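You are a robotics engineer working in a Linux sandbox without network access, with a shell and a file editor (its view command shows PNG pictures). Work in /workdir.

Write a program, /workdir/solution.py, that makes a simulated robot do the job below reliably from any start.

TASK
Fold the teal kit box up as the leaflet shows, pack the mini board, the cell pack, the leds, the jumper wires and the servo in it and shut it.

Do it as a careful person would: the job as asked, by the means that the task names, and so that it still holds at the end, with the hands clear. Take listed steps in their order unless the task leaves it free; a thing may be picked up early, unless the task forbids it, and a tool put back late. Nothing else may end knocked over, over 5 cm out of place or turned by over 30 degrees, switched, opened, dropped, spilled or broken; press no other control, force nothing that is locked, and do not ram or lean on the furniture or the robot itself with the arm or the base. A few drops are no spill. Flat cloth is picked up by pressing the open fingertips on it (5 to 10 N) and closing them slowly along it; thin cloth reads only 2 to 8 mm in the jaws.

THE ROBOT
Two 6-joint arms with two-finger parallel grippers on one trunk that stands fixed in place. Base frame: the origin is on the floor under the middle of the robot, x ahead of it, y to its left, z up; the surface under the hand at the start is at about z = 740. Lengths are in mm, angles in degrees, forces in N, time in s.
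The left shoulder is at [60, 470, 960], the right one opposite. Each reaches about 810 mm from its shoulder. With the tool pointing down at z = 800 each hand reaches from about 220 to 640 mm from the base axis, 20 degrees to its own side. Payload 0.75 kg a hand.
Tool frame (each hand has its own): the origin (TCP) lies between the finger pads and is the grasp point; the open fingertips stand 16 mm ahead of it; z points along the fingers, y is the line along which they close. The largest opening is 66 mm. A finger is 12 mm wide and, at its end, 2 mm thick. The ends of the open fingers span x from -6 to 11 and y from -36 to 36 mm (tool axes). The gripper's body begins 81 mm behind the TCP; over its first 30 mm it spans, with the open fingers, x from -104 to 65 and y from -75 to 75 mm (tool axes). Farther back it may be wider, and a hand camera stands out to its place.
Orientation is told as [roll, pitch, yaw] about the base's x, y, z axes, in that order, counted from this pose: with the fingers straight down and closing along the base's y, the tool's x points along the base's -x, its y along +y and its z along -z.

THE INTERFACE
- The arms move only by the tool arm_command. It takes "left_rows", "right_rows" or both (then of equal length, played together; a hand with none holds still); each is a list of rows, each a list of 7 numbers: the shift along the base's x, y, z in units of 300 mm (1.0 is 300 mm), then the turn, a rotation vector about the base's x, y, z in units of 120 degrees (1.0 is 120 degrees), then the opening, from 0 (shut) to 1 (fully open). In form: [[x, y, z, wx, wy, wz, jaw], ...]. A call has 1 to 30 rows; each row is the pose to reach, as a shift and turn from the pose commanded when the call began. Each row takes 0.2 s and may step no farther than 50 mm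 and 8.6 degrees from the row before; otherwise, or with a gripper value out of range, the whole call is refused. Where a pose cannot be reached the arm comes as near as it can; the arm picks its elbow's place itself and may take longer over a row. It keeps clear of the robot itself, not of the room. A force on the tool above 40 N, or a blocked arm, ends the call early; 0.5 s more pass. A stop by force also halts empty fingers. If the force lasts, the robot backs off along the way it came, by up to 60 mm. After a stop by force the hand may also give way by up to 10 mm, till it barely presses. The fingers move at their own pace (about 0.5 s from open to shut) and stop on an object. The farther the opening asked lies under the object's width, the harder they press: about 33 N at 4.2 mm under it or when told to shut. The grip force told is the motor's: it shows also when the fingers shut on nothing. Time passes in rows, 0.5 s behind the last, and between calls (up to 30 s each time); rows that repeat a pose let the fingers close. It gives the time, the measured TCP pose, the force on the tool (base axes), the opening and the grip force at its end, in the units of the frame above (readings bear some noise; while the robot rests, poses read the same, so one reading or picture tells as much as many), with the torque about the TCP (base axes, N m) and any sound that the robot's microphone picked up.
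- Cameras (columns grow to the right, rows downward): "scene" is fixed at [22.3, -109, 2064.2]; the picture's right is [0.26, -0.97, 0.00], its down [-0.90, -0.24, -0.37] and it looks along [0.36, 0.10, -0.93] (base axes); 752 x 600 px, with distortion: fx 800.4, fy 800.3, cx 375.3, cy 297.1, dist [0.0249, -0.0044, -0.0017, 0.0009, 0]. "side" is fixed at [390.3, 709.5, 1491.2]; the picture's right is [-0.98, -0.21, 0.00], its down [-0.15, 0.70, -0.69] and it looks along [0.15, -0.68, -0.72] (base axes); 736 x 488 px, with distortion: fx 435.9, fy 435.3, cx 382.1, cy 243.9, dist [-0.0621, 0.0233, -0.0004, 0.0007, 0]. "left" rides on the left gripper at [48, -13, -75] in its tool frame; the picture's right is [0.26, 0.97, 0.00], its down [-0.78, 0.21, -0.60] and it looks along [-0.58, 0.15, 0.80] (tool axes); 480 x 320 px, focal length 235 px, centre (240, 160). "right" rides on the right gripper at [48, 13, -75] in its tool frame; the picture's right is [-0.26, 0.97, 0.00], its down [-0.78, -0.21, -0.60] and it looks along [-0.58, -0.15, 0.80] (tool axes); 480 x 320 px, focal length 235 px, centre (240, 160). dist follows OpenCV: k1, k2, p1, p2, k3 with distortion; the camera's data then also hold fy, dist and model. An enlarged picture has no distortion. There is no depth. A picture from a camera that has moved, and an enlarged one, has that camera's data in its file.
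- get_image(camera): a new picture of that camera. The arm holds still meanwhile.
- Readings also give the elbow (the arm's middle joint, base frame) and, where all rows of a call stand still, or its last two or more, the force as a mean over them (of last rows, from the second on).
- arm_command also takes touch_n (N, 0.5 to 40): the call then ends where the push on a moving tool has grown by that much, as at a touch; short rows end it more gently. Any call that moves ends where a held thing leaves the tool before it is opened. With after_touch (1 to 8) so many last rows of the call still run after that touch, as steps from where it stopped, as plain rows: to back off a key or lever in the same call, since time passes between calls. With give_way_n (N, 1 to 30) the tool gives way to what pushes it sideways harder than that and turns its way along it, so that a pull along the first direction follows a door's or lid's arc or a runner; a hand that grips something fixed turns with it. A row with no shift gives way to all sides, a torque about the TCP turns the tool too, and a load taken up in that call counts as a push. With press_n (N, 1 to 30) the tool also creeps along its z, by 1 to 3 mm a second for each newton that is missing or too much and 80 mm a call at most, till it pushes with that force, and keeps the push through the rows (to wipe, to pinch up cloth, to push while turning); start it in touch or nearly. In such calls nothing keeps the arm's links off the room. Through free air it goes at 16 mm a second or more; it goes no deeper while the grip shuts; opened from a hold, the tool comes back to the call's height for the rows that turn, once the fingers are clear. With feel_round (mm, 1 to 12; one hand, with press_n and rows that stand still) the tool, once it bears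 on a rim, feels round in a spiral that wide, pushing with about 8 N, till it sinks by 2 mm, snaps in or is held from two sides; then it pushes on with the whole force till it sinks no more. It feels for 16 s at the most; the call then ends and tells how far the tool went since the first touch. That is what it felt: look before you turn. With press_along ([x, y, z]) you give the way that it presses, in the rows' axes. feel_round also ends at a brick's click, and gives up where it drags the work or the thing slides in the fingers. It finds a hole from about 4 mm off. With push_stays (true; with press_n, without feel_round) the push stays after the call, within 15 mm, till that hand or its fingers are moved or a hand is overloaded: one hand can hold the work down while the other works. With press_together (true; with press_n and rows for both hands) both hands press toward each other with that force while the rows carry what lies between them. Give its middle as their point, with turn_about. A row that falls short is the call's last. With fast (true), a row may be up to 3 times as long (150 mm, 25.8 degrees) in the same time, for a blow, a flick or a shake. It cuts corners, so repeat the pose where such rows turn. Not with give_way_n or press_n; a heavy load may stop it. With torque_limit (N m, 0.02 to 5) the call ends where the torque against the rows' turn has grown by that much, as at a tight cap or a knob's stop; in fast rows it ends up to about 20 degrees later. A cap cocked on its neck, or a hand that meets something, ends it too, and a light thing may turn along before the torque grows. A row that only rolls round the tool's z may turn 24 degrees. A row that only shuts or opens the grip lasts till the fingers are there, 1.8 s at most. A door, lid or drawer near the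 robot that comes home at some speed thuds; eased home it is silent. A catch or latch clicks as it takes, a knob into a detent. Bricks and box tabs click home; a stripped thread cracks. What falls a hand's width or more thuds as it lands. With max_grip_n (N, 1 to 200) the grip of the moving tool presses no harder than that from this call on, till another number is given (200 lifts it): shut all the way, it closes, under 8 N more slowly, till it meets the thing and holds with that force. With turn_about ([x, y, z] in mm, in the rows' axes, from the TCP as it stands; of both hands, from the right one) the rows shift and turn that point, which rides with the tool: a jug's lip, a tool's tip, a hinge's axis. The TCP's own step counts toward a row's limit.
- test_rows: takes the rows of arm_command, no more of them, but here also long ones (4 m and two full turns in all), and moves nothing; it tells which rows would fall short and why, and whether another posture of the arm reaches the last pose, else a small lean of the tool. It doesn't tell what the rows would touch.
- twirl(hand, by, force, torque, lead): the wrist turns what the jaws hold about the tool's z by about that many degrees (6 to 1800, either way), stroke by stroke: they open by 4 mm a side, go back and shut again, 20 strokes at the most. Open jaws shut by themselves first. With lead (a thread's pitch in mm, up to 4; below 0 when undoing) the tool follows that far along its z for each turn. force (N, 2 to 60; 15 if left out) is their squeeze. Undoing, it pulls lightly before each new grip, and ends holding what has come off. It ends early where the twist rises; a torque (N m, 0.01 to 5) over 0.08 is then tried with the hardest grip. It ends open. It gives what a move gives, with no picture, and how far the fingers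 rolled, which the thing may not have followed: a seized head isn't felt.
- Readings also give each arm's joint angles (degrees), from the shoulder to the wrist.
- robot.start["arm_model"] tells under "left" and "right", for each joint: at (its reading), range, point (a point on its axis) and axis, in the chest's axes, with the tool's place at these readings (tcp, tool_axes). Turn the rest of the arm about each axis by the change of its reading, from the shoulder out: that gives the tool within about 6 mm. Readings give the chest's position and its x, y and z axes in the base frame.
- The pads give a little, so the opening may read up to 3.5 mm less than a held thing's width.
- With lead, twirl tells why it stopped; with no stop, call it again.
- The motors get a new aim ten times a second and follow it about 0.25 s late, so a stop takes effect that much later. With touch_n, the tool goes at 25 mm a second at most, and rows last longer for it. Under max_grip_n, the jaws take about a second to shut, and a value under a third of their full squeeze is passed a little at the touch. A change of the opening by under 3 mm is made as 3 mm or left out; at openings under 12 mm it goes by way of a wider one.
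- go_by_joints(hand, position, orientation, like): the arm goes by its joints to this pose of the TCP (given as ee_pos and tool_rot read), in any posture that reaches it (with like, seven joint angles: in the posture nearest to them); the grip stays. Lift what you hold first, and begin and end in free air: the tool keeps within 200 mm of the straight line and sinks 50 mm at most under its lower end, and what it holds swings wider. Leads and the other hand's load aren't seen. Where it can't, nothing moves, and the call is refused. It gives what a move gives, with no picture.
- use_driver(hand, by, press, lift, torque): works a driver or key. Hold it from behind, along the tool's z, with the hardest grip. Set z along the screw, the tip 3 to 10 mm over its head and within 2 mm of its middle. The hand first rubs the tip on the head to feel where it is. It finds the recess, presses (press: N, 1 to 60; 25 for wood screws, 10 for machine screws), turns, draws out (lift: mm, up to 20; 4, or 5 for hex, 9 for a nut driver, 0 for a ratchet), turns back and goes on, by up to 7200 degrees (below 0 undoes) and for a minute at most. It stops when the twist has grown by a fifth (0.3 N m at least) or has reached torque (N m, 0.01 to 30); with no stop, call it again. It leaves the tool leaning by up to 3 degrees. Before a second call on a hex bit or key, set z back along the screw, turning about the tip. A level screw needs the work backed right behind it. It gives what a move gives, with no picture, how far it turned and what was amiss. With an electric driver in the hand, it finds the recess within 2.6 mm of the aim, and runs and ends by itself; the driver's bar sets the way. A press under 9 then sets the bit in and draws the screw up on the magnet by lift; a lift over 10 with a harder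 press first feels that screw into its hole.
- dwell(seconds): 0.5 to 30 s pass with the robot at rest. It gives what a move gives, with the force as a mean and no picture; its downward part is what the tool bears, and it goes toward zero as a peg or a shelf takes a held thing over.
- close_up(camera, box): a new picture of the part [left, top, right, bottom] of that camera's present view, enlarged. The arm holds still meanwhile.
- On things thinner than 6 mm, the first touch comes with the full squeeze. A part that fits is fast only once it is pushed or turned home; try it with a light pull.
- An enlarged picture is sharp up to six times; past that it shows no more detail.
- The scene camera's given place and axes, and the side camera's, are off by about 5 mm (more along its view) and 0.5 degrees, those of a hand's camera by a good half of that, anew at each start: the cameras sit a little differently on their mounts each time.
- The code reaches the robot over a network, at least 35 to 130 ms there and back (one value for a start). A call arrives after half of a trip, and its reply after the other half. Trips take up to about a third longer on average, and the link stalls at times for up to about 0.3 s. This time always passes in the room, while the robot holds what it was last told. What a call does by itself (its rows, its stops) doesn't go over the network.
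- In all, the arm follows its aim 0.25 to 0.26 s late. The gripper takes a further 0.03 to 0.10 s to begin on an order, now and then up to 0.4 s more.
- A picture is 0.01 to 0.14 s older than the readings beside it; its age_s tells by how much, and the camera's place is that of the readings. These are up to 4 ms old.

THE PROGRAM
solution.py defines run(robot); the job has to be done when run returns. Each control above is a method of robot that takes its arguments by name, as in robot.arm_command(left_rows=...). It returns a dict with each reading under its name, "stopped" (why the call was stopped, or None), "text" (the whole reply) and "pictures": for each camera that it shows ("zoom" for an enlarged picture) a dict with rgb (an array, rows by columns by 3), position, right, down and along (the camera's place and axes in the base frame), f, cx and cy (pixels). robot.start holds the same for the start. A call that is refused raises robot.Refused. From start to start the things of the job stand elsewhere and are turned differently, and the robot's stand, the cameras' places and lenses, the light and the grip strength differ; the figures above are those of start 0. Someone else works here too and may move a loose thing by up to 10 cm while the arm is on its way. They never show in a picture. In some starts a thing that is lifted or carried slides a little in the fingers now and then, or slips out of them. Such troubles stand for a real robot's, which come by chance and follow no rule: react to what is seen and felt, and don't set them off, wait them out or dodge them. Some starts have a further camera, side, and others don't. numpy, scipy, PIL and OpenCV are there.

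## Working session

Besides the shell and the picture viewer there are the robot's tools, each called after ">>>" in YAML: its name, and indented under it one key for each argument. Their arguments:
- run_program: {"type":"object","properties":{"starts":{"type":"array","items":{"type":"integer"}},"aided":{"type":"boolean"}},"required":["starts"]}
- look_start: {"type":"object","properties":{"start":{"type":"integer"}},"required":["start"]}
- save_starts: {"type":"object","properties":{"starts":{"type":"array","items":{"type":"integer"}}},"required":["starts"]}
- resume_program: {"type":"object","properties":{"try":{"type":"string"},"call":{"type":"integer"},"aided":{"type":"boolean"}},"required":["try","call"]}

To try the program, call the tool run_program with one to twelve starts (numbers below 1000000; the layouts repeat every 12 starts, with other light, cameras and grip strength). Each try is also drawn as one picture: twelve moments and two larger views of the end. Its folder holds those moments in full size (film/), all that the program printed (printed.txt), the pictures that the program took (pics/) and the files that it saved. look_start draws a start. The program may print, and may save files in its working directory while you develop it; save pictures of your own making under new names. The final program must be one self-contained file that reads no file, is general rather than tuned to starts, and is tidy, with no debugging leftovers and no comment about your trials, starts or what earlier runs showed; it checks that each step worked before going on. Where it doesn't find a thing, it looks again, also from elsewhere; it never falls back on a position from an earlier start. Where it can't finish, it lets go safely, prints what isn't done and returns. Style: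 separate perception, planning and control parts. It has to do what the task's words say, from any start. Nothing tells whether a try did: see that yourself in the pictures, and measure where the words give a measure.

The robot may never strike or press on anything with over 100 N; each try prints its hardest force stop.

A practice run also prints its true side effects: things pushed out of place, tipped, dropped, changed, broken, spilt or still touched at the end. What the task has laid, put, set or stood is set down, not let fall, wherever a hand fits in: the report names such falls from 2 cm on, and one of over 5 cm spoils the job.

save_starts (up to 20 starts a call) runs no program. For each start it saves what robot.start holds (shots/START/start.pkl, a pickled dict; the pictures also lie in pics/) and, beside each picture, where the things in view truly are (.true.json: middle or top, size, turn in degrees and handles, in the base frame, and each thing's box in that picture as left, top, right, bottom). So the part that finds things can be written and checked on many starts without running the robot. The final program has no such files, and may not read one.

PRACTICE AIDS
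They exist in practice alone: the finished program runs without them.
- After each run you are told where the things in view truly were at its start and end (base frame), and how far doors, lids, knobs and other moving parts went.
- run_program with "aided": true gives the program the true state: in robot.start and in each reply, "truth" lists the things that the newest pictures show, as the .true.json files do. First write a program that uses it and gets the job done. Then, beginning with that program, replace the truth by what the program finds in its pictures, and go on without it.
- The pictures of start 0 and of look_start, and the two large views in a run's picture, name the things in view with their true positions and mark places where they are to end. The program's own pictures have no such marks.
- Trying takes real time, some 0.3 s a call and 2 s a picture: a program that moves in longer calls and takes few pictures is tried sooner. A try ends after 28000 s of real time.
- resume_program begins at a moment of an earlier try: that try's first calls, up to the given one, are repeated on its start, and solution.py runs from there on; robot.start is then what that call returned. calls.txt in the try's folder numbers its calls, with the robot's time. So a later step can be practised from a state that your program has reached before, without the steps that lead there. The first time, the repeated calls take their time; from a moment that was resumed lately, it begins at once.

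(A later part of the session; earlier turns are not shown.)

View /workdir/runs/076_start349/film.png

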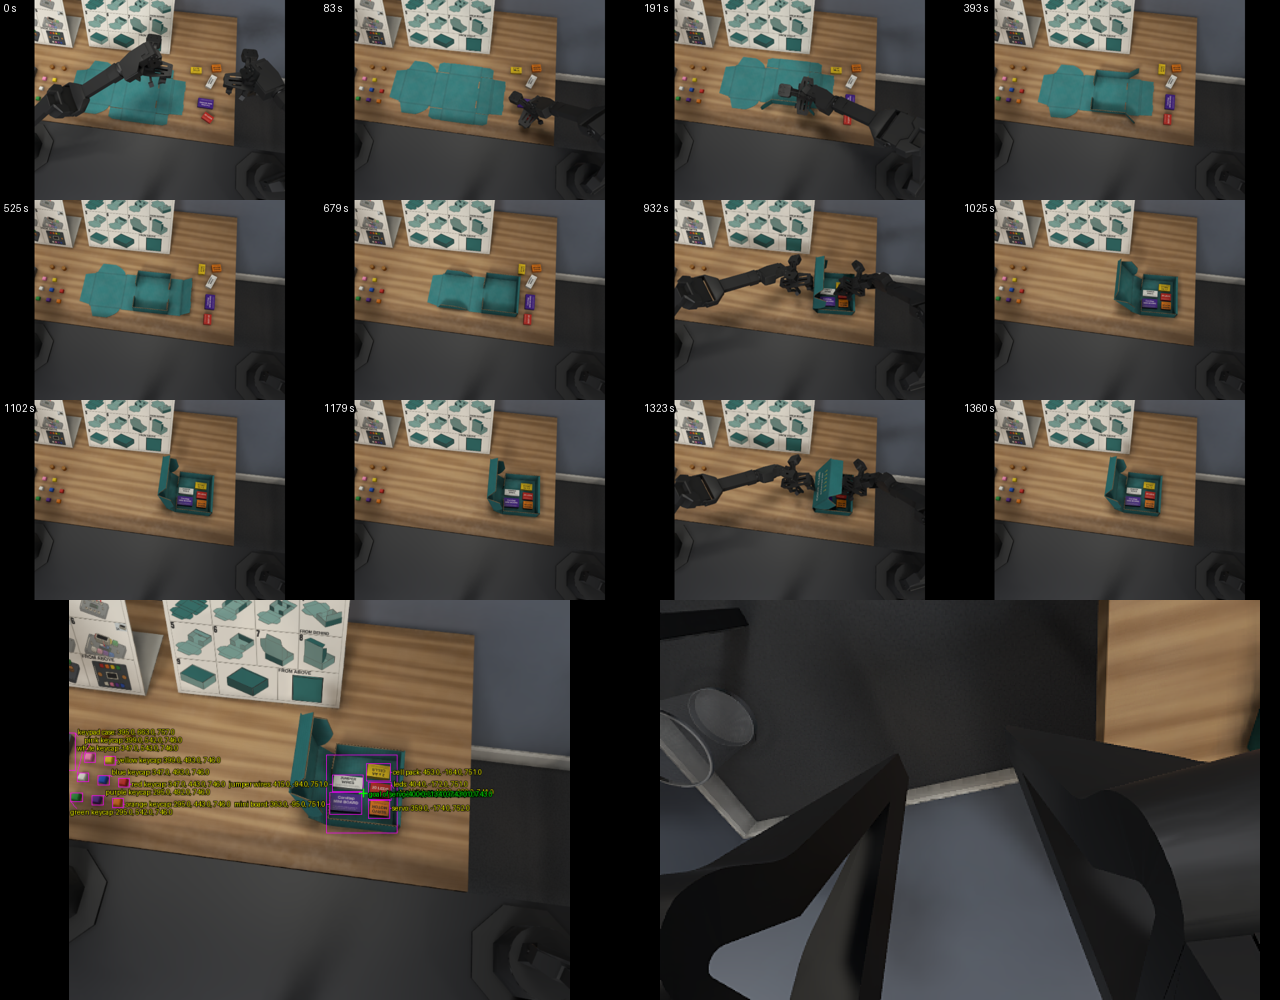

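```bash
cd /workdir; cat src/f_fold.py
```

```text
# ======================================================================== folding

PUSHES = ((9.5, 11), (8, 9.5))      # newtons on a flap's edge, in a first and in a second attempt


class Folder:
    """The hand movements that fold and shut the box. One hand holds it down while the other works."""

    def __init__(self, rig, eyes):
        self.rig, self.eyes = rig, eyes

    @property
    def box(self):
        return self.eyes.box

    def expect(self, folds):
        self.eyes.box = self.box.folded(folds)

    def press(self, hand, u, v, tilt, force, height, level=0.0, look=True):
        """Set the shut fingertips on the card and press. tilt: the lean toward u and v, and the closing azimuth."""
        arm = self.rig.arms[hand]
        (u, v, _), R = plan_press(arm, self.box, np.array([u, v, level]), tilt, height)
        self.rig.travel(hand, arm.nearest(self.box.at(u, v, height), R), R, 0, height)
        if look:
            self.eyes.see_unmoved()
        spot = self.box.at(u, v, level + low_corner(R))
        self.rig.move(**{hand: Aim(spot + 14 * Z)})
        self.rig.move(speed=30, **{hand: [Aim(spot + 1.5 * Z), Aim(force=-force * Z)]})

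    def hold(self, *where, **how):
        """Press the box down, and make sure that it has stayed in its place."""
        self.press(*where, **how)
        self.eyes.see_unmoved()

    def work(self, hand, aims, speed=90, weight=16):
        """Move one hand, while the other, which holds the box, takes up its push."""
        aims = [Aim(force=0).after(aim) if aim.force is None else aim for aim in aims]
        counter = [Aim(force=aim.force * [-0.7, -0.7, 0] - weight * Z) for aim in aims]
        self.rig.move(speed=speed, **{hand: aims, OTHER[hand]: counter})

    def profile(self, v, z, tilt, jaw, push=0.0, lift=0.0, finger=1, forward=0.0):
        """An aim in the box's middle plane, for the finger on the +v (1) or the -v (-1) side.

        The hand leans toward +v by tilt, and exerts push along +v and lift upward.
        """
        R = lean(self.box, forward, tilt, 90)
        return Aim(self.box.at(0, v, z) - finger * R[:, 1] * jaw / 2, R, jaw, self.box.dir(0, push, lift))

    # ---------------------------------------------------------------- moving the box

    def touch(self, hand, path=()):
        """Press lightly on the hand's own end of the blank; gives the joints and the fingertips' true height."""
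        box, arm = self.box, self.rig.arms[hand]
        if hand == "left":
            self.press(hand, 0, 200, (-6, 12, 90), 7, 100)
        else:       # in the middle of a flat panel, since a fingertip sticks in a crease
            tilt, bends = (-6, -18, 45), {-174: max(box["front wall"], box["wall top"]), -111: box["front wall"]}
            v = next((v for v, bend in bends.items() if bend < 12
                      and all(spares_platform(arm, f.at(0, v, 4), lean(f, *tilt)) for f in (box, *path))), 0)
            self.press(hand, 0, v, tilt, 7, 100)
        return arm.q.copy(), TABLE + CARD + low_corner(arm.R) + 0.5

    def drag(self, path):
        """Slide the blank through some frames under the fingertips of both hands."""
        rig = self.rig
        for hand in HANDS:
            self.touch(hand, path)
        self.eyes.see_unmoved()
        for frame in path + path[-1:] * 2:
            if self.box.is_near(frame, 4, 1.5):
                continue
            goals = {h: frame.at(self.box.local(arm.tip)) for h, arm in rig.arms.items()}
            turned = frame.R @ self.box.R.T
            for arm in rig.arms.values():
                arm.adopt()
            rig.move(speed=60, **{h: [Aim(force=unit(goals[h] - arm.tip + 1e-6) * 4.5 - 7 * Z),
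                                      arm.eased(goals[h], turned @ arm.R)] for h, arm in rig.arms.items()})
            for _ in range(2):
                short = {h: (goals[h] - arm.tip) * [1, 1, 0] for h, arm in rig.arms.items()}
                if max(map(np.linalg.norm, short.values())) > 2:
                    rig.move(speed=60, **{h: Aim(arm.aim.tip + 1.2 * short[h]) for h, arm in rig.arms.items()})
            self.eyes.box = self.box.put(frame)
            self.eyes.look()
        for arm in rig.arms.values():
            arm.adopt()
        rig.move(**{h: [Aim(force=0), Aim(arm.tip + 90 * Z)] for h, arm in rig.arms.items()})

    def tow(self, path):
        """Slide the finished tray through some frames by its front wall."""
        rig, arm = self.rig, self.rig.right
        grip = np.array([0, -78, 44])
        R = least_lean(arm, lambda a: lean(self.box, -a, 0, 90), [f.at(grip) for f in [self.box] + path], 6, 20)
        rig.travel("right", self.box.at(grip) - 50 * R[:, 2], R, 40, 110)
        self.eyes.see_unmoved()
        start = self.box
        rig.move(speed=60, hold=3, right=[Aim(start.at(grip)), Aim(jaw=0, force=-Z)])
        rig.move(speed=60, hold=2, right=[Aim(f.at(grip), f.R @ start.R.T @ R) for f in path])
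        self.eyes.box = start.put(path[-1])
        rig.move(hold=2, right=Aim(jaw=36, force=0))
        rig.back_off("right", 50)

    # ---------------------------------------------------------------- flaps

    def lift_edge(self, hand, edge, inward, width, R, push, peak, stiffness):
        """Raise a flap that lies flat: one fingertip pushes on its edge and takes it up by friction.

        The flap then keeps a slant, so that a finger gets under it. Gives whether the finger kept its hold.
        """
        rig, arm = self.rig, self.rig.arms[hand]
        to_middle = R[:, 1] * np.sign(R[:, 1] @ inward) * OPENING / 2 + low_corner(R) * Z
        outside, down = edge - 7 * inward + to_middle, Z
        rig.travel(hand, outside + 10 * Z, R, OPENING, 80)
        rig.move(speed=30, **{hand: Aim(outside - Z, force=-2 * Z)})
        if Plan.read(self.eyes.table.inside, edge) < 8 or (arm.tip - outside)[2] < -4:      # over the table's edge
            down, level = 0 * Z, outside[2] - 3
            rig.move(speed=30, **{hand: Aim(outside - 3 * Z, force=0)})
        else:
            level = arm.tip[2] - 1.5
        rig.move(speed=30, **{hand: Aim(np.r_[outside[:2], level] + 7 * inward, force=5 * inward - down)})
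        arm.adopt()
        rig.move(**{hand: Aim(force=push * inward - down), OTHER[hand]: Aim(force=-0.7 * push * inward - 18 * Z)})
        start, path = arm.tip, []
        for a in np.linspace(0, peak, 11)[1:]:
            along, normal = inward * cos(a) - Z * sin(a), inward * sin(a) + Z * cos(a)
            path.append(Aim(start + width * (inward - along), force=push * along + min(a, 20) * stiffness * normal))
        rig.move(**{hand: path})
        held = (arm.tip - arm.aim.tip) @ inward < 12 and (arm.tip - arm.aim.tip) @ along < 4.5
        height = max(20, 0.8 * (arm.tip - to_middle - edge)[2])
        rig.move(**{hand: [Aim(arm.aim.tip - 8 * inward, force=0), Aim(edge - 5 * inward + height * Z + to_middle)],
                    OTHER[hand]: Aim(force=-14 * Z)})
        return held

    def fold_over(self, hand, hinge, inward, width, R, top, forces, firm=0):
        """Take a slanting flap over to the angle top, far past upright, since it springs back by half.

        It goes there with rising forces, and is then pressed until the hand feels at least the force firm.
        """
        rig, arm = self.rig, self.rig.arms[hand]
        y, lift = R[:, 1] * np.sign(R[:, 1] @ inward), low_corner(R) * Z

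        def aim(a, force):
            inset, jaw = np.interp(a, [16, 90, 120], [13, 15, 10]), np.interp(a, [50, 100, 140], [66, 40, 30])
            if a <= 90:
                point = hinge - inward * (1.5 + width * cos(a)) + Z * (width * sin(a) - inset)
                push = inward + 0.3 * cos(a) * Z
            else:
                push = inward * sin(a) + Z * cos(a)
                point = hinge + (width - inset) * (Z * sin(a) - inward * cos(a)) - 1.5 * push
            return Aim(point + y * jaw / 2 + lift, jaw=jaw, force=force * push)

        def felt():
            p = arm.tip - y * arm.aim.jaw / 2 - lift - hinge
            return np.degrees(np.arctan2(p[2], -p @ inward) + np.arcsin(1.5 / np.hypot(p[2], p @ inward)))

        outside = hinge - inward * (width + 6) + y * OPENING / 2 + lift
        rig.move(**{hand: [Aim(outside + 28 * Z, R), Aim(outside), Aim(outside + 6 * inward, force=3 * inward)]})
        self.work(hand, [aim(a, max(3.5, 0.044 * a + 0.8)) for a in np.linspace(16, 138, 14)], 130, 14)
        angle, before = 138, 0
        with contextlib.suppress(Trouble):      # a stop by force means that the flap lies on the card
            for force in forces:
                if felt() > top - 6 or top - 12 < felt() < before + 1 or np.linalg.norm(arm.force) > 33:
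                    break
                angle, before = min(max(felt(), 128) + 10, top), felt()
                self.work(hand, [aim(angle, force)], 130, 14)
            for _ in range(4):
                if np.linalg.norm(arm.force) < firm:
                    angle += 3
                    self.work(hand, [aim(angle, np.linalg.norm(arm.aim.force) + 1.5)], 130, 14)
        self.work(hand, [aim(a, max(0, (a - 90) * 0.1)) for a in np.linspace(angle - 10, 80, 8)], 130, 14)
        rig.rise(hand, 85)

    def fold_wall(self, s, attempt):
        """Fold up a side wall: s is -1 for the near one and 1 for the far one."""
        hand, name = "left" if s > 0 else "right", f"{SIDE[s]} wall"
        arm, holder, outward = self.rig.arms[hand], OTHER[hand], 5 if s > 0 else 11

        def axes(more):
            return lambda a: lean(self.box, (outward + more) * s, a * s, ACROSS[hand])

        flat = self.box[name] < 25
        if flat:
            self.hold(holder, -32 * s, 46 * s, (0, -32 * s, -90 * s), 18, 85)
            box = self.box
            R = least_lean(arm, axes(0), [box.at(124 * s, 58 * s, 0), box.at(112 * s, 58 * s, 35)])
            for push in PUSHES[attempt % 2]:
                if self.lift_edge(hand, box.at(149.5 * s, 58 * s, 0), box.dir(-s, 0, 0), 58, R, push, 40, 0.27):
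                    break
            self.expect({name: 16, **{f"{SIDE[s]} {end} ear": 0 for end in END.values()}})
        self.hold(holder, -50 * s, -32 * s, (-6 * s, -22 * s, ACROSS[hand]), 16, 30 if flat else 85, look=not flat)
        box = self.box
        R = least_lean(arm, axes(2), [box.at(u * s, 45 * s, z) for u, z in ((124, 0), (124, 40), (40, 45))], 16)
        if not flat:
            self.rig.travel(hand, box.at(124 * s, 45 * s, 75), R, OPENING, 100)
        self.fold_over(hand, box.at(WALL_U * s, 45 * s, 1.5), box.dir(-s, 0, 0), 58, R, 163,
                       (11, 14, 17, 20, 23, 26), 30.5 + min(attempt, 3))
        self.expect({name: 87, **{f"{SIDE[s]} {end} ear": -38 for end in END.values()}})

    def fold_wing(self, s, attempt):
        """Fold up a wing of the lid with the left hand."""
        name, arm, outward = f"{SIDE[s]} wing", self.rig.left, 6 if s > 0 else 9

        def axes(more):
            return lambda a: lean(self.box, (outward + more) * s, a, 180)

        self.hold("right", -45 * s, 206, (0, -35, 180 + 90 * s), 18, 85)
        box = self.box
        if box[name] < 25:
            R = least_lean(arm, axes(0), [box.at(112 * s, 218, 0), box.at(100 * s, 218, 35)])
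            for push in PUSHES[attempt % 2]:
                if self.lift_edge("left", box.at(136.8 * s, 218, 0), box.dir(-s, 0, 0), FLAP_WIDTH, R, push, 44, 0.27):
                    break
        R = least_lean(arm, axes(2), [box.at(u * s, 218, z) for u, z in ((112, 0), (112, 40), (40, 45))], 16, 6)
        if box[name] >= 25:
            self.rig.travel("left", box.at(112 * s, 245, 65), R, OPENING, 100)
        self.fold_over("left", box.at(LID_U * s, 245, 1.5), box.dir(-s, 0, 0), FLAP_WIDTH, R,
                       175 + 2 * min(attempt, 2), (6, 7, 8, 10, 12, 15))
        self.expect({name: 88})

    def fold_ear(self, s, f):
        """Turn an ear in: s tells the side, f the end (-1 front, 1 back)."""
        hand, name = "left" if f > 0 else "right", f"{SIDE[s]} {END[f]} ear"
        rig, arm = self.rig, self.rig.arms[hand]
        self.hold(OTHER[hand], 0, -40 * f, (0, -24 * f, ACROSS[hand]), 16, 100)
        box, slant = self.box, cos(self.box[f"{SIDE[s]} wall"])
        extremes = ((110, 125, 10), (110, 125, 70), (20, 55, 10), (95, 40, 28), (90, 45, 70))
        R = least_lean(arm, lambda a: lean(box, 0, a * f, ACROSS[hand]),
                       [box.at(s * u, f * v, z) for u, v, z in extremes], 20)
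        y = R[:, 1] * np.sign(R[:, 1] @ box.dir(s, 0, 0))

        def aim(a, radius, z, gap, jaw, finger, force=0.0):
            """The outer (1) or inner (-1) finger, a gap behind the ear that stands at the angle a."""
            along, normal = box.dir(-s * sin(a), f * cos(a), 0), box.dir(-s * cos(a), -f * sin(a), 0)
            point = box.at(s * (WALL_U + z * slant), f * EAR_V, z) + radius * along - gap * normal
            return Aim(point - finger * y * (jaw / 2 + 1), R, jaw, force * normal)

        above = aim(42, 42, 28, 16, OPENING, -1).tip - 42 * R[:, 2]
        if box[name] < 35:
            rig.travel(hand, aim(0, 34, 12, 52, OPENING, 1).tip, R, OPENING, 70)
            rig.move(speed=80, **{hand: [
                *(aim(a, 46, 12, np.interp(a, [0, 90], [0, 8]), np.interp(a, [60, 100], [66, 20]), 1, 2 + 0.012 * a)
                  for a in range(-30, 106, 15)),
                *(aim(a, 46, 12, 10, 20, 1) for a in (90, 70, 50)),
                Aim(aim(50, 46, 12, 14, 20, 1).tip - 58 * R[:, 2]), Aim(above, jaw=OPENING)]})
        else:
            rig.travel(hand, above, R, OPENING, 80)
        rig.move(speed=80, **{hand: [Aim(above + 42 * R[:, 2])] + [aim(a, 42, 28, 9, OPENING, -1, 0.06 * (a - 56))
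                                                                   for a in range(60, 121, 15)]})

        def beside_wall(gap, dv=0, dz=0):
            return box.at(s * (WALL_U + 28 * slant - gap), f * (EAR_V - 34 + dv), 28 + dz)

        rig.move(speed=40, hold=2, **{hand: [Aim(beside_wall(10), jaw=44, force=0), Aim(beside_wall(4), jaw=12)]})
        rig.move(speed=80, **{hand: [Aim(beside_wall(16), jaw=56), Aim(beside_wall(16, 20, 46)),
                                     Aim(beside_wall(12, 70, 50))]})
        self.expect({name: 88})

    # ---------------------------------------------------------------- the front wall

    def front(self, v, z, tilt, jaw, push=0.0, lift=0.0):
        """An aim for the right hand's outer finger at the front wall; the hand leans outward by tilt."""
        return self.profile(v, z, -tilt, jaw, push, lift, -1, -14 * np.clip(1 - tilt / 35, 0, 1))

    def crease_wall_top(self, attempt):
        """Bend the inner wall up on the wall's top, while the front wall is held flat."""
        self.hold("left", 0, -103, (0, 38, 180), 16, 130)
        box = self.box
        for push in PUSHES[attempt % 2]:
            if self.lift_edge("right", box.at(0, -INNER_END, 0), box.dir(0, 1, 0), 60, lean(box, 0, -12, 90),
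                              push - 0.5, 58, 0.2):
                break
        path = [(-222, 40, 35, 0), (-212, 4.5, 35, 0), (-196, 4.5, 35, 0, 3)]
        for a in range(15, 121, 15):
            draw = min(a / 15 - 1, 3)       # drawing the flap outward makes the lower of its two creases give
            path.append((-142 - 47 * cos(a) - 2 * sin(a), 4 + 47 * sin(a) - 2 * cos(a), 35, 0,
                         3 * sin(a) - draw * cos(a), 3 * cos(a) + draw * sin(a)))
        self.work("right", [self.front(*p) for p in path + [(-150, 70, 35, 0), (-195, 85, 45, 0)]], weight=20)
        self.rig.back_off("left", 70)
        self.expect({"wall top": 50})

    def square_walls(self, sides, attempt):
        """Nudge side walls upright, so that the inner wall goes down between them."""
        self.hold("left", 0, 42, (0, 24, 180), 16, 100)
        box = self.box
        R = lean(box, -10, -20, 180)
        for s in sides:
            def beside(gap, dv=0, dz=0):
                return box.at(s * (WALL_U - OPENING / 2 + gap), -35 + dv, 44 + dz)

            wide = 14 + WALL_WIDTH * cos(box[f"{SIDE[s]} wall"])
            self.rig.travel("right", beside(wide, -10, 45), R, OPENING, 100)
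            self.rig.move(right=Aim(beside(wide)))
            self.rig.move(speed=40, right=Aim(beside(-2), force=box.dir(-(2 + min(attempt, 2)) * s, 0, 0)))
            self.rig.move(right=[Aim(beside(14), force=0), Aim(beside(14, -10, 56))])
            self.expect({f"{SIDE[s]} wall": 88})

    def fold_front(self, attempt):
        """Raise the front wall, roll the inner wall over the ears, and press its tabs into their slots."""
        def on_wall(a, radius):
            return -WALL_V - radius * cos(a) - 2.5 * sin(a), 1.5 + radius * sin(a) - 2.5 * cos(a)

        def astride(inner, outer, *force):
            dv, dz = np.subtract(inner, outer)
            return self.front(*outer, np.degrees(np.arctan2(dz, dv)), np.hypot(dv, dz), *force)

        self.hold("left", 0, 42, (0, 24, 180), 16, 100)
        start = self.front(-205, 50, 55, 66)
        self.rig.travel("right", start.tip, start.R, OPENING, 130)
        if self.box["front wall"] < 80:
            self.rig.clicks = 0
        if self.box["wall top"] + self.box["inner wall"] < 75:
            path = [(-185, 14, 55, 66), (-165, 6, 55, 66), (-138, 6, 55, 66, 3)]
            path += [(*on_wall(a, 57), 55, 66, 3, 2 * cos(a)) for a in (10, 20, 30)]
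            path += [(*on_wall(a, 55), 94 - a, 66, 4 * sin(a), 2 * cos(a)) for a in (45, 60, 75, 88)]
            path += [(*on_wall(75, 57), 12, 66), (-112, 112, 12, 66), (-165, 125, 30, 30)]
            self.work("right", [self.front(*p) for p in path])
            self.expect({"front wall": 45, "wall top": 50})
            self.work("right", [astride((-150, 130), (-180, 105)), astride((-150, 90), (-180, 62)),
                                astride((-123, 87), (-160, 52), 2)])
            for step in (((-93, 93), (-133, 53), 2, -1), ((-69, 91), (-109, 51), 2, -1)):
                self.work("right", [astride(*step)])
        else:       # the inner wall is bent over already, so only the front wall is there to push on
            self.work("right", [self.front(-160, 18, 60, 66)]
                      + [self.front(*on_wall(a, 40), 58, 66, 3 * sin(a), 2 * cos(a)) for a in (25, 45, 60, 75)])
        for step in (((-46, 83), (-84, 42), 4, -1), ((-38, 66), (-82, 40), 4, -3), ((-37, 52), (-82, 36), 3, -4),
                     ((-41, 38), (-82, 30), 2, -4), ((-52, 24), (-82, 22), 2, -3)):
            self.work("right", [astride(*step)])
        self.expect({"front wall": 90, "wall top": 90, "inner wall": 90})
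        home = any(self.pinch_inner_wall(roll) for roll in (8, 8, 10, 12, 14))
        self.work("right", [self.front(-88, 22, 0, 24), self.front(-88, 85, 0, 24)])
        if not home:
            raise Trouble("the inner wall does not get to its slots")
        for u in (0, -45, 45):
            if self.rig.clicks < 2 or u == 0:
                self.press_wall_top(u, 16 + 3 * min(attempt, 2))

    def pinch_inner_wall(self, roll):
        """Pinch the inner wall against the front wall, rolling the hand to lift its tabs; whether it lies close."""
        for pinch in ([(-80, 21, 3 - roll, 26, 4)] * 2, [(-79, 21, 3 - roll, 12, 4), (-79, 21, 3 - roll, 7, 4)],
                      [(-79, 21, 0, 7, 6)], [(-79, 21, roll - 3, 7, 8)], [(-79, 21, roll, 7, 8)],
                      [(-81, 22, 3, 5, 4), (-81, 22, -2, 5, 4)], [(-86, 22, 0, 22), (-86, 19, 0, 22)],
                      [(-81, 19, 0, 6)] * 3):
            self.work("right", [self.front(*p) for p in pinch])
        return self.rig.right.width < 10.5

    def press_wall_top(self, u, force):
        """Press the wall's top level, with the fingertips' ends across it."""
        over, top = self.box.at(u, -78, 85), self.box.at(u, -78, WALL_TOP)
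        self.rig.move(speed=60, hold=2, right=[Aim(over, lean(self.box, -12, 0, 0), 0), Aim(top + 2 * Z),
                                               Aim(top, force=-force * Z)])
        self.rig.move(right=[Aim(force=0), Aim(over)])

    # ---------------------------------------------------------------- the lid

    def crease_tuck(self, attempt):
        self.hold("right", 0, 215, (0, -35, 270), 16, 90)
        box = self.box
        for push in PUSHES[attempt % 2]:
            if self.lift_edge("left", box.at(0, TUCK_V + FLAP_WIDTH, 0), box.dir(0, -1, 0), FLAP_WIDTH,
                              lean(box, 0, 12, 90), push, 50, 0.27):
                break
        path = [(362, 40, 35, 0), (352, 4.5, 35, 0), (337, 4.5, 35, 0, -3)]
        path += [(TUCK_V + 38 * cos(a) + 3.5 * sin(a), 1.5 + 38 * sin(a) - 2 * cos(a), 35, 0, -4 * sin(a), 4 * cos(a))
                 for a in range(15, 106, 15)]
        self.work("left", [self.profile(*p) for p in path + [(315, 45, 35, 0), (360, 60, 45, 0)]])
        self.rig.back_off("right", 70)
        self.expect({"tuck": 50})

    def fold_back_wall(self):
        """Take the back wall upright by the lid; it then springs part of the way back."""
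        def on_lid(a, radius):
            return WALL_V + radius * cos(a) + 2.5 * sin(a), 1.5 + radius * sin(a) - 2.5 * cos(a)

        self.hold("right", 0, 0, (0, -24, 0), 16, 110)
        start = self.profile(355, 50, 55, 66)
        self.rig.travel("left", start.tip, start.R, OPENING, 130)
        path = [(335, 9, 55, 66), (304, 9, 55, 66), *((*on_lid(a, 219), 55, 66, 0, 1) for a in (6, 12, 20, 32)),
                (*on_lid(18, 225), 55, 66), (310, 6.5, 55, 66), (275, 6.5, 55, 66),
                *((*on_lid(a, 192), 55, 66, -1, 1) for a in (10, 20, 30, 42, 55)),
                *((*on_lid(a, 197), 48, 66, -1) for a in (68, 80, 98)), (*on_lid(75, 197), 50, 66),
                *((*on_lid(a, radius), 55, 66) for a, radius in ((55, 195), (35, 200), (30, 290)))]
        self.work("left", [self.profile(*p) for p in path])
        self.expect({"back wall": 31, "lid": 0})

    def shut_lid(self):
        """Bring the lid over with the left hand, guide the tuck in with the right, and press the lid home."""
        rig = self.rig

        def on_lid(back, lid, radius, gap=2.0):
            """A point (v, z) behind the lid, with the back wall and the lid at these folds."""
            a = back + lid
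            return np.array([WALL_V + WALL_WIDTH * cos(back) + radius * cos(a) + gap * sin(a),
                             1.5 + WALL_WIDTH * sin(back) + radius * sin(a) - gap * cos(a)])

        def behind(point, tilt, *force):
            """The shut fingers at a point, leaning no more than keeps the gripper off the table."""
            steepest = np.degrees(np.arccos(max((22 - point[1]) / 116, -1))) - 39
            return self.profile(*point, min(tilt, steepest), 0, *force)

        def straddle(lid, weight):
            """One finger on the lid, the other behind the back wall, so that the box cannot slide away."""
            point = on_lid(90, lid, 55)
            return self.profile(*point, np.degrees(np.arccos((85 - point[0]) / 65)), 65, -1, -weight, -1)

        def at_tuck(lid, slope, radius, force):
            along, normal = np.array([-sin(slope), cos(slope)]), np.array([-cos(slope), -sin(slope)])
            point = on_lid(90, lid, LID_LENGTH, 0) + radius * along - 2 * normal
            return Aim(self.box.at(0, *point), force=self.box.dir(0, *(force * normal)))

        def tuck_in(push):
            """Bend the tuck under and lower the lid. Gives whether it sank, and did not land on the front wall."""
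            rig.move(speed=60, left=straddle(62, 3), right=self.profile(-135, 110, -20, 0))
            overbend = ((-130, 88, -18, 0), (-100, 82, -18, 0, 1), (-80, 74, -20, 0, 3), (-60, 72, -28, 0, 5),
                        (-42, 73, -40, 0, 6), (-42, 73, -40, 0, 6), (-70, 74, -40, 0), (-125, 82, -40, 0),
                        (-125, 120, -40, 0))
            rig.move(speed=70, right=[self.profile(*p) for p in overbend])      # so that it springs back less
            rig.move(speed=60, hold=1, right=[at_tuck(63, slope, 39, share * push)
                                              for slope, share in ((110, 0), (135, 0.15), (155, 0.6), (172, 1))])
            for lid, slope, radius in ((66, 176, 39), (70, 179, 37), (75, 179, 33)):
                rig.move(speed=40, left=straddle(lid, 3), right=at_tuck(lid, slope, radius, push))
            rig.move(right=[Aim(box.at(0, -100, 85), force=0), Aim(box.at(0, -110, 130))])
            rig.move(speed=40, left=straddle(82, 4))
            return rig.left.tip[2] < rig.left.aim.tip[2] + 4

        self.hold("right", 0, -82, (0, -40, 0), 14, 110, level=WALL_TOP - 4)      # across the crease, not along it
        box = self.box
        back, lid = box["back wall"], box["lid"]
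        if lid < 20:
            first = np.maximum(on_lid(back, lid, 125, 30), [0, 25])
            path = [behind(first + [85, 0], 70), behind(first, 70)]
            path += [behind(on_lid(a, lid, 130), np.interp(a, [40, 85], [70, 47]), -1)
                     for a in np.linspace(back, 90, 7)]
            path += [behind(on_lid(90, 5, 100, 3.5), 45, -1), behind(on_lid(90, 15, 70, 3.5), 45, -2),
                     self.profile(*on_lid(90, 35, 55), 42, 30, -3, -1, -1)]
        else:
            path = [behind(on_lid(back, lid, 30, 60), 45)]
            path += [behind(on_lid(a, min(lid, 45), 30), 45, -3) for a in np.linspace(back, 90, 4)]
        rig.travel("left", path[0].tip, path[0].R, 0, 220)
        rig.move(speed=90, left=path[1:] + [self.profile(*on_lid(90, 48, 55), 40, 64, -3, -3, -1)])
        self.expect({"back wall": 90, "lid": 48})
        rig.right.adopt()
        rig.move(right=[Aim(force=0), Aim(box.at(0, -105, 88)), Aim(box.at(0, -135, 135)),
                        Aim(R=lean(box, 0, -40, 90))])
        try:
            if not any(tuck_in(push) for push in (5, 6.5, 8)):
                raise Trouble("the tuck does not go into the box")
            rig.move(right=[Aim(box.at(0, -55, 120)), Aim(box.at(0, -55, 85))])
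            rig.move(speed=30, hold=1, left=straddle(90, 2), right=[Aim(box.at(0, -60, 63)), Aim(force=-8 * Z)])
        finally:        # a lid that springs open must not catch on the right hand
            rig.back_off("right", 40)
            rig.move(right=Aim(box.at(0, -165, 125)))
            rig.back_off("left", 70)
        self.expect({"back wall": 89, "lid": 92, "tuck": 87})
```

```bash
cd /workdir; for r in 076_start350 076_start353; do n=$(grep -n "shut the lid" runs/$r/log.txt | head -1 | cut -d: -f1); sed -n "$n,+28p" runs/$r/log.txt | cut -c1-220; done; ls runs/076_start349/film; ls runs/076_start349/pics | tail -30; grep -n "nwg\|fwg" runs/076_start349/log.txt | cut -c1-200 | head -40
```

```text
== 590 shut the lid (sim 864 real 494)
  591 press:24 R -0,-82,110 e -0,0,0 F -5,-2,2 | 
  592 look [ 413.2 -116.7] 0.7 q0.88 err [-0.2 -1.  -0.3] ffe=86(90) LID=0(12)
  593 press:28 R -1,-82,74 e -1,-0,-1 F 2,0,2 | 
  594 press:29 R -2,-81,62 e -2,1,0 F 1,-1,23 | 
  595 look [ 413.3 -116.5] 0.7 q0.87 err [-0.2 -1.8 -0.3] ffe=86(90) LID=0(12)
  596 shut_lid:438 L -2,343,54 e -2,-1,-2 F -3,1,3 | LID=-1 
  597 shut_lid:439 L -3,63,79 e -3,-4,1 F -3,5,5 | BW=90 LID=48 fbe=90 
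  598 shut_lid:442 R 2,-136,135 e 2,-1,0 F 4,1,-1 | 
  599 tuck_in:412 L -3,58,66 e -3,-1,-2 F -4,6,3 R -2,-135,108 e -2,0,-2 F -5,-1,0 | LID=63 
  600 tuck_in:416 R -1,-125,119 e -1,0,-1 F -0,1,-4 | box(403,-123,0 y1 t0) LID=61 TK=67 
  601 tuck_in:417 R -3,-58,90 e -3,4,-1 F -4,-4,2 | LID=64 TK=118 
  602 tuck_in:420 L -1,59,63 e -1,-0,-2 F -5,8,5 R -4,-58,82 e -4,5,-1 F 1,-2,0 | BW=88 LID=68 TK=120 
  603 tuck_in:420 L -1,57,61 e -1,-1,-2 F -5,7,4 R -4,-60,73 e -4,5,-2 F -0,-1,1 | LID=71 
  604 tuck_in:420 L -1,57,59 e -1,-0,0 F -5,8,5 R -3,-63,66 e -3,6,-1 F 1,0,1 | LID=75 TK=116 
  605 tuck_in:421 R -1,-111,129 e -1,-1,-1 F -0,1,-4 | LID=78 TK=96 
  606 tuck_in:422 L -1,57,49 e -1,1,-5 F -4,6,3 | LID=90 TK=90 
  607 shut_lid:447 R -1,-54,83 e -1,1,-2 F 1,-0,2 | 
  608 shut_lid:448 L -2,57,45 e -2,1,-3 F -6,7,2 | nbe=92 LID=93 fbe=92 TK=87 
  609 shut_lid:450 R -3,-88,86 e -1,-1,-1 F 5,2,-3 | 
  610 shut_lid:451 R -1,-165,123 e -1,0,-2 F 4,2,-2 | FAR=90 
  611 shut_lid:452 L -1,89,103 e 0,2,-6 F 6,-8,-2 | nbe=90 fbe=90 
  612 clear_view:107 L -2,89,164 e -0,2,-6 F -1,-0,-4 | 
  614 clear_view:107 R -0,-165,168 e -0,0,-2 F 0,-0,-4 | 
616 look [ 415.3 -117. ] 1.1 q0.92 err [-0.1 -0.3  0.1] ffe=86(90) fbe=85(90) BW=89 LID=91(94) TK=68(86)
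DONE 616 sim 914 real 517 {'FW': 90, 'IW': 90, 'NW': 90, 'nfe': 90, 'WT': 89, 'ffe': 90, 'BW': 88, 'nbe': 90, 'FAR': 90, 'LID': 94, 'nwg': 88, 'fbe': 90, 'fwg': 89, 'TK': 86}
== 575 shut the lid (sim 857 real 478)
  576 press:24 R -0,-81,109 e -0,1,-1 F -3,-1,2 | 
  577 look [ 405.  -120.1] 0.6 q0.95 err [-0.1  0.8 -0.6] LID=-1(11)
  578 press:28 R -3,-82,73 e -3,0,-1 F 1,0,2 | 
  579 press:29 R -3,-81,60 e -3,1,-2 F 2,-1,22 | 
  580 look [ 405. -120.] 0.5 q0.95 err [-0.1  0.8 -0.6] LID=-1(11)
  581 shut_lid:438 L -0,344,55 e -0,0,-2 F -4,1,3 | LID=-1 
  582 shut_lid:439 L -3,61,79 e -3,-6,2 F -3,5,4 | nbe=90 BW=90 LID=49 fbe=90 
  583 shut_lid:442 R 0,-136,134 e 0,-1,-1 F 6,2,-2 | 
  584 tuck_in:412 L -4,58,65 e -4,-2,-2 F -5,5,4 R -1,-134,107 e -1,1,-3 F -4,-2,1 | LID=64 
  585 tuck_in:416 R -0,-126,118 e -0,-1,-2 F -0,0,-3 | box(409,-123,0 y1 t0) LID=62 TK=66 
  586 tuck_in:417 R -2,-59,89 e -2,3,-2 F -4,-4,2 | LID=65 TK=116 
  587 tuck_in:420 L -2,57,63 e -2,-1,-2 F -4,8,4 R -2,-59,81 e -2,4,-2 F 2,-2,1 | LID=68 TK=118 
  588 tuck_in:420 L -2,57,61 e -2,-1,-1 F -5,8,4 R -3,-60,73 e -3,5,-2 F 1,-1,2 | LID=71 
  589 tuck_in:420 L -2,56,59 e -2,-1,-1 F -5,9,6 R -4,-63,64 e -4,6,-2 F 1,-1,2 | LID=74 TK=116 
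  590 tuck_in:421 R 1,-111,129 e 1,-1,-1 F -0,0,-3 | LID=76 TK=98 
  591 tuck_in:422 L -2,58,49 e -2,1,-6 F -6,8,4 | BW=88 LID=90 TK=89 
  592 shut_lid:447 R -1,-54,85 e -1,1,-0 F 0,0,2 | 
  593 shut_lid:448 L -3,56,44 e -3,-0,-3 F -6,8,2 | nbe=92 BW=90 LID=93 TK=87 
  594 shut_lid:450 R -3,-90,85 e -1,-1,-1 F 4,3,-3 | 
  595 shut_lid:451 R -2,-166,122 e -2,-1,-3 F 5,1,-3 | 
  596 shut_lid:452 L -2,87,104 e 0,1,-4 F 6,-9,-2 | nbe=90 BW=88 TK=86 
  597 clear_view:107 L -2,87,164 e -0,2,-6 F -1,0,-4 | 
  599 clear_view:107 R -0,-167,168 e -0,-2,-2 F 1,0,-4 | 
601 look [ 406.7 -122.7] 0.5 q0.96 err [-0.5  1.2 -0.6] BW=88 LID=92(94) TK=75(86)
DONE 601 sim 908 real 501 {'NW': 90, 'nfe': 90, 'nbe': 90, 'FW': 90, 'WT': 90, 'BW': 88, 'IW': 90, 'nwg': 88, 'FAR': 90, 'LID': 94, 'fbe': 90, 'fwg': 89, 'ffe': 90, 'TK': 86}
00_0s.png
01_83s.png
02_191s.png
03_393s.png
04_525s.png
05_679s.png
06_932s.png
07_1025s.png
08_1102s.png
09_1179s.png
10_1323s.png
11_1360s.png
876_scene.json
876_scene.png
877_zoom.json
877_zoom.png
879_zoom.json
879_zoom.png
886_zoom.json
886_zoom.png
888_zoom.json
888_zoom.png
891_zoom.json
891_zoom.png
929_zoom.json
929_zoom.png
930_scene.json
930_scene.png
931_zoom.json
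931_zoom.png
932_scene.json
932_scene.png
933_zoom.json
933_zoom.png
934_scene.json
934_scene.png
935_zoom.json
935_zoom.png
937_zoom.json
937_zoom.png
944_zoom.json
944_zoom.png
350:  426 lift_edge:127 L -90,219,39 e 3,1,-0 F -9,0,-1 | nwg=44 
351:  427 lift_edge:130 L -112,217,31 e -2,-1,-2 F 1,-2,2 R 46,207,2 e 1,1,-1 F -7,-9,22 | nwg=17 
353:  429 fold_over:158 L -42,247,30 e 2,1,-3 F -6,2,4 | nwg=138 
354:  430 fold_over:165 L -37,247,23 e 1,1,-3 F -5,1,6 | nwg=153 
355:  431 fold_over:165 L -34,249,12 e 0,3,-5 F -3,1,6 | nwg=171 
356:  432 fold_over:170 L -73,246,41 e -0,-1,-1 F 4,-4,-2 | nwg=87 
361:439 look [ 402.9 -128.9] -0.3 q0.97 err [-0.6 -0.2  0.7] nwg=87
372:  451 lift_edge:127 L 92,217,40 e 1,-1,0 F 19,-5,3 | fwg=43 
373:  452 lift_edge:130 L 109,220,31 e 0,2,-2 F -11,7,2 R -45,208,1 e 0,2,-2 F -1,-4,19 | fwg=17 
375:  454 fold_over:158 L 37,248,25 e -7,2,-8 F 8,-4,-1 | fwg=154 
376:  455 fold_over:165 L 31,248,12 e -4,3,-6 F 4,-0,6 | fwg=172 
377:  456 fold_over:170 L 72,248,39 e -0,2,-1 F -7,5,1 | fwg=89 
382:463 look [ 404.1 -127.7] -0.1 q0.97 err [-1.4 -0.  -0. ] fwg=90(89)
509:  609 shut_lid:442 R 1,-137,134 e 1,-2,-1 F 4,2,-2 | box(402,-127,0 y1 t0) nbe=94 nwg=85 fbe=93 
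520:  620 tuck_in:417 R -7,-51,90 e -7,11,-0 F -5,-3,1 | nwg=81 
533:637 look [ 418.6 -200.7] 2.8 q0.76 err [-1.8  0.   0.8] BW=24(58) LID=45(22) nwg=86(81) TK=10(40)
536:  641 look [ 418.6 -200.7] 2.8 q0.73 err [-1.9 -0.   0.8] BW=24(58) LID=45(22) nwg=86(81) TK=10(40)
542:  648 look [ 403.2 -137.6] 0.3 q0.70 err [-1.2  0.   0.4] BW=24(58) LID=45(22) nwg=86(81) TK=10(40)
545:  650 look [ 403.2 -137.5] 0.3 q0.70 err [-1.2  0.1  0.4] BW=24(58) LID=45(22) nwg=86(81) TK=10(40)
548:  653 look [ 403.5 -136.9] 0.5 q0.71 err [-0.9 -0.2  0.5] BW=24(58) LID=45(22) nwg=86(81) TK=10(40)
575:684 look [ 409.1 -210.6] 1.7 q0.84 err [-1.4  0.   0.7] BW=37(58) LID=26(22) nwg=86(80) TK=43(45)
578:  688 look [ 408.9 -210.8] 1.7 q0.84 err [-1.5 -0.1  0.7] BW=38(58) nwg=86(80)
584:  695 look [ 410.4 -137.9] 0.1 q0.87 err [-1.1 -0.3  0.2] BW=37(58) nwg=86(80)
587:  697 look [ 410.3 -137.9] 0.2 q0.88 err [-1.2 -0.3  0.2] BW=38(58) nwg=86(80)
590:  700 look [ 410.3 -137.9] 0.2 q0.87 err [-1.2 -0.2  0.2] BW=38(58) nwg=86(80)
593:  703 shut_lid:442 R 1,-136,135 e 1,-1,-0 F 3,0,-1 | box(403,-149,0 y0 t0) nwg=77 TK=46 
617:731 look [ 416.8 -190.6] -0.4 q0.76 err [-1.7  0.1  0.6] BW=35(59) LID=43(32) nwg=86(77) TK=48(50)
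620:  735 look [ 416.8 -190.6] -0.4 q0.75 err [-1.7  0.   0.6] BW=35(59) LID=43(32) nwg=86(77)
626:  742 look [ 409.2 -140. ] 0.2 q0.79 err [-1.3 -0.3  0.2] BW=35(59) LID=42(32) nwg=86(77)
629:  744 look [ 409.3 -140. ] 0.2 q0.79 err [-1.2 -0.4  0.2] BW=35(59) LID=42(32) nwg=86(77)
632:  747 look [ 409.3 -139.9] 0.2 q0.79 err [-1.1 -0.2  0.3] BW=35(59) LID=42(32) nwg=86(77)
659:780 look [ 413.5 -220.9] 1.8 q0.85 err [-1.9 -0.2  0.9] BW=45(49) LID=32 nwg=86(76) TK=49
662:  784 look [ 413.4 -220.9] 1.8 q0.85 err [-2.  -0.2  0.9] nwg=86(76)
668:  791 look [ 408.4 -137.6] 0.0 q0.89 err [-1.   0.   0.1] WT=90(86) BW=45(49) nwg=86(76)
671:  793 look [ 408.4 -137.7] 0.0 q0.88 err [-1.1 -0.   0. ] WT=90(86) BW=45(49) nwg=86(76)
674:  796 look [ 408.4 -137.7] 0.0 q0.88 err [-1.1 -0.1  0. ] WT=90(86) BW=45(49) nwg=86(76)
684:  806 tuck_in:421 R 0,-111,129 e 0,-1,-1 F 0,1,-3 | nwg=76 TK=51 
701:827 look [ 419. -189.] 0.1 q0.76 err [-1.5 -0.3  0.1] WT=90(86) BW=35(59) LID=43(33) nwg=86(76) TK=49(52)
704:  831 look [ 419. -189.] 0.1 q0.75 err [-1.5 -0.4  0.1] WT=90(86) BW=35(59) LID=43(33) nwg=86(76)
710:  838 look [ 408.3 -136.6] 0.1 q0.74 err [-1.1  0.1  0.1] WT=90(86) BW=35(59) LID=42(33) nwg=86(76)
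```

```bash
cd /workdir; cat src/b_box.py | head -150; sed -n 340,382p runs/076_start349/log.txt | cut -c1-200
```

```text
# ======================================================================== the kit box and its contents
#
# The box's frame lies on the table under the middle of its floor: u across the blank, away from the
# robot, and v along it, from the front wall to the lid.

CARD = 3.0
WALL_U, WALL_V, WALL_WIDTH, WALL_TOP = 91.5, 81.5, 58.1, 61.0
EAR_V, INNER_END = 78.3, 201.5
LID_U, LID_LENGTH, FLAP_WIDTH = 87.3, 153.0, 49.5
TUCK_V = WALL_V + WALL_WIDTH + LID_LENGTH
SIDE = {-1: "near", 1: "far"}
END = {-1: "front", 1: "back"}


class Panel:
    """A convex piece of the blank. Its first two corners end the crease on which it hangs from its parent."""

    def __init__(self, parent, corners):
        self.parent = parent
        self.corners = np.array(corners, float)
        self.ends = np.roll(self.corners, -1, 0)
        along = self.ends - self.corners
        self.outward = np.c_[along[:, 1], -along[:, 0]] / np.linalg.norm(along, axis=1)[:, None]
        self.outward *= np.sign(self.outward[0] @ (self.corners[0] - self.corners.mean(0)))
        self.normals = np.vstack([np.c_[self.outward, np.zeros(len(along))], Z, -Z])
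        self.offsets = np.r_[(self.outward * self.corners).sum(1), CARD, 0]
        self.printed = np.r_[True, np.zeros(len(along) - 1, bool), True, True]
        self.pivot = np.r_[self.corners[0], CARD / 2]
        self.axis = np.cross(Z, self.normals[0])
        self.hull = np.array([[u, v, z] for u, v in self.corners for z in (0, CARD)])

    def rim(self, step=5.0):
        """Points along the edges, clear of the corners, with the edges' outward normals."""
        points, normals = [], []
        for a, b, n in zip(self.corners, self.ends, self.outward):
            length = np.linalg.norm(b - a)
            for s in np.linspace(4, length - 4, int(length / step)) if length > 9 else []:
                points.append(np.r_[a + (b - a) * s / length, CARD / 2])
                normals.append(np.r_[n, 0])
        return np.array(points).reshape(-1, 3), np.array(normals).reshape(-1, 3)

    def covers(self, point):
        return (self.outward @ point <= self.offsets[:-2]).all()


def cut_blank():
    """The panels of the flat blank by name, each after its parent."""
    def band(parent, u0, v0, u1, v1):
        return Panel(parent, [(-u0, v0), (u0, v0), (u1, v1), (-u1, v1)])

    panels = {"floor": band(None, WALL_U, -WALL_V, WALL_U, WALL_V),
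              "front wall": band("floor", 92.5, -WALL_V, 92.5, -139.6),
              "wall top": band("front wall", 88.7, -139.6, 88.7, -146.5),
              "inner wall": band("wall top", 88.7, -146.5, 85.7, -INNER_END),
              "back wall": band("floor", 92.5, WALL_V, 92.5, 139.6),
              "lid": band("back wall", LID_U, 139.6, LID_U, TUCK_V),
              "tuck": band("lid", 82, TUCK_V, 70.3, TUCK_V + FLAP_WIDTH)}
    for s, side in SIDE.items():
        def piece(parent, corners, f=1):
            return Panel(parent, np.array(corners) * [s, f])
        panels[f"{side} tab"] = piece("inner wall", [(32, -INNER_END), (67, -INNER_END), (65, -204.5), (34, -204.5)])
        panels[f"{side} wall"] = piece("floor", [(WALL_U, -EAR_V), (WALL_U, EAR_V), (149.5, EAR_V), (149.5, -EAR_V)])
        panels[f"{side} wing"] = piece("lid", [(LID_U, 286), (LID_U, 146), (96, 148.5), (106, 154), (116, 165),
                                               (136.8, 201), (136.8, 266)])
        for f, end in END.items():
            panels[f"{side} {end} ear"] = piece(f"{side} wall", [(94, EAR_V), (147.3, EAR_V), (147.3, 119),
                                                                (137, 137.5), (94, 137.5)], f)
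    for name, panel in panels.items():
        beyond = (panel.corners + panel.ends) / 2 + panel.outward
        for child in (p for p in panels.values() if p.parent == name):
            panel.printed[:-2] |= [child.covers(point) for point in beyond]
    return panels


PANELS = cut_blank()


class Box(Frame):
    """The kit box: where its floor lies, and by how many degrees each panel is folded up."""

    def __init__(self, x, y, yaw, folds=None):
        super().__init__(x, y, yaw)
        self.folds = dict.fromkeys(PANELS, 0.0) | (folds or {})

    def __getitem__(self, panel):
        return self.folds[panel]

    def folded(self, folds):
        return Box(*self.origin[:2], self.yaw, self.folds | folds)

    def put(self, frame):
        return Box(*frame.origin[:2], frame.yaw, self.folds)

    def placings(self):
        """For each panel, the turn and the shift that take it from the flat blank to its place."""
        out = {"floor": (self.R, self.origin)}
        for name, panel in list(PANELS.items())[1:]:
            R, t = out[panel.parent]
            fold = R @ turn(panel.axis * self.folds[name])
            out[name] = fold, t + (R - fold) @ panel.pivot
        return out

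    def hulls(self):
        return {name: PANELS[name].hull @ R.T + t for name, (R, t) in self.placings().items()}

    def points(self):
        return np.vstack(list(self.hulls().values()))


def carried_by(name):
    """A panel and all that hang from it."""
    return [name] + [n for child, panel in PANELS.items() if panel.parent == name for n in carried_by(child)]


class Kind:
    """A kind of packet: its size, its colour (hue in degrees, saturation, least brightness), its place in the box."""

    def __init__(self, size, hue, saturation, value, slot):
        self.size, self.slot = np.array(size, float), np.array(slot, float)
        self.hue, self.saturation, self.value = hue, saturation, value


PACKETS = {"mini board": Kind((72, 44, 17), (240, 295), (0.16, 1), 0.1, (-38, 33)),
           "cell pack": Kind((54, 32, 16), (43, 68), (0.45, 1), 0.1, (45, -28)),
           "leds": Kind((48, 34, 17), (-16, 12), (0.33, 1), 0.1, (1, -34)),
           "jumper wires": Kind((70, 30, 16), (-180, 180), (0, 0.2), 0.42, (12, 34)),
           "servo": Kind((44, 36, 18), (18, 39), (0.61, 1), 0.1, (-43, -36))}


class Packet(Frame):
    """A packet where it lies; its size is its length along the frame's first axis, its width and its height."""

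    def __init__(self, name, x, y, yaw, size):
        super().__init__(x, y, yaw)
        self.name, self.size = name, size

    def put(self, frame):
        return Packet(self.name, *frame.origin[:2], frame.yaw, self.size)

    def points(self):
        return self.at(np.array(list(itertools.product((-0.5, 0.5), (-0.5, 0.5), (0, 1)))) * self.size)

    def footprint(self, margin=0.0):
        """A grid of points under the packet, reaching a margin beyond it."""
        a, b = (np.linspace(-h, h, 2 + int(h / 3)) for h in self.size[:2] / 2 + margin)
        return self.at(np.array(list(itertools.product(a, b, [0]))))
== 416 fold the near wing (sim 599 real 350)
  417 press:24 R 44,204,84 e -1,-2,-1 F -7,-8,1 | 
  418 look [ 402.1 -129.6] 0.1 q0.99 err [-1.4  0.   0.1] 
  419 press:28 R 46,206,16 e 1,-0,1 F -5,-7,3 | 
  420 press:29 R 46,206,1 e 1,0,-2 F 1,-3,27 | fbe=89 
  421 look [ 402.1 -129.6] 0.1 q0.95 err [-1.4  0.   0.1] 
  422 lift_edge:113 L -112,217,15 e -1,-1,-1 F 1,-1,2 | 
  423 lift_edge:114 L -113,219,4 e -2,1,-0 F -2,2,11 | 
  424 lift_edge:120 L -113,218,5 e -8,-0,2 F -15,13,19 | 
  425 lift_edge:122 L -107,217,5 e 6,-0,1 F -10,5,9 R 47,206,2 e 2,0,-1 F 2,-7,26 | 
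  426 lift_edge:127 L -90,219,39 e 3,1,-0 F -9,0,-1 | nwg=44 
  427 lift_edge:130 L -112,217,31 e -2,-1,-2 F 1,-2,2 R 46,207,2 e 1,1,-1 F -7,-9,22 | nwg=17 
  428 fold_over:157 L -99,248,9 e 5,1,-0 F -4,4,1 | 
  429 fold_over:158 L -42,247,30 e 2,1,-3 F -6,2,4 | nwg=138 
  430 fold_over:165 L -37,247,23 e 1,1,-3 F -5,1,6 | nwg=153 
  431 fold_over:165 L -34,249,12 e 0,3,-5 F -3,1,6 | nwg=171 
  432 fold_over:170 L -73,246,41 e -0,-1,-1 F 4,-4,-2 | nwg=87 
  433 fold_over:171 L -75,248,84 e -2,2,-1 F -1,1,-3 | 
  434 clear_view:107 L -75,248,168 e -2,1,-2 F -1,-0,-4 | 
  436 clear_view:107 R 47,208,2 e 1,2,0 F -3,-4,4 | box(395,-127,1 y0 t0) 
  437 clear_view:107 R 48,208,167 e 1,1,-3 F 2,1,-2 | fbe=85 
439 look [ 402.9 -128.9] -0.3 q0.97 err [-0.6 -0.2  0.7] nwg=87
== 441 fold the far wing (sim 639 real 369)
  442 press:24 R -46,207,86 e -1,1,1 F -4,-7,1 | 
  443 look [ 402.7 -128.9] -0.3 q0.99 err [-0.7 -0.2  0.7] 
  444 press:28 R -45,206,15 e -0,-0,-0 F -3,-5,3 | 
  445 press:29 R -45,207,-0 e -0,1,-3 F -1,-2,23 | 
  446 look [ 402.7 -128.8] -0.4 q0.97 err [-0.7 -0.2  0.7] 
  447 lift_edge:113 L 106,220,9 e -5,1,-5 F -10,7,3 | 
  448 lift_edge:114 L 110,217,6 e -1,-1,3 F -4,4,9 | 
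  449 lift_edge:120 L 105,217,5 e 1,-1,1 F 12,-6,2 | 
  450 lift_edge:122 L 105,218,5 e -1,0,0 F 4,5,-0 R -45,207,0 e 0,1,-2 F -9,-7,25 | 
  451 lift_edge:127 L 92,217,40 e 1,-1,0 F 19,-5,3 | fwg=43 
  452 lift_edge:130 L 109,220,31 e 0,2,-2 F -11,7,2 R -45,208,1 e 0,2,-2 F -1,-4,19 | fwg=17 
  453 fold_over:157 L 107,249,7 e 3,3,-0 F 10,-3,1 | 
  454 fold_over:158 L 37,248,25 e -7,2,-8 F 8,-4,-1 | fwg=154 
  455 fold_over:165 L 31,248,12 e -4,3,-6 F 4,-0,6 | fwg=172 
  456 fold_over:170 L 72,248,39 e -0,2,-1 F -7,5,1 | fwg=89 
  457 fold_over:171 L 72,246,79 e -0,0,-6 F -1,0,-4 | 
  458 clear_view:107 L 71,248,164 e -1,2,-6 F -0,1,-4 | 
  460 clear_view:107 R -44,209,1 e 0,2,0 F -4,-5,4 | 
  461 clear_view:107 R -45,206,166 e -0,-1,-4 F 2,3,-2 | 
463 look [ 404.1 -127.7] -0.1 q0.97 err [-1.4 -0.  -0. ] fwg=90(89)
```

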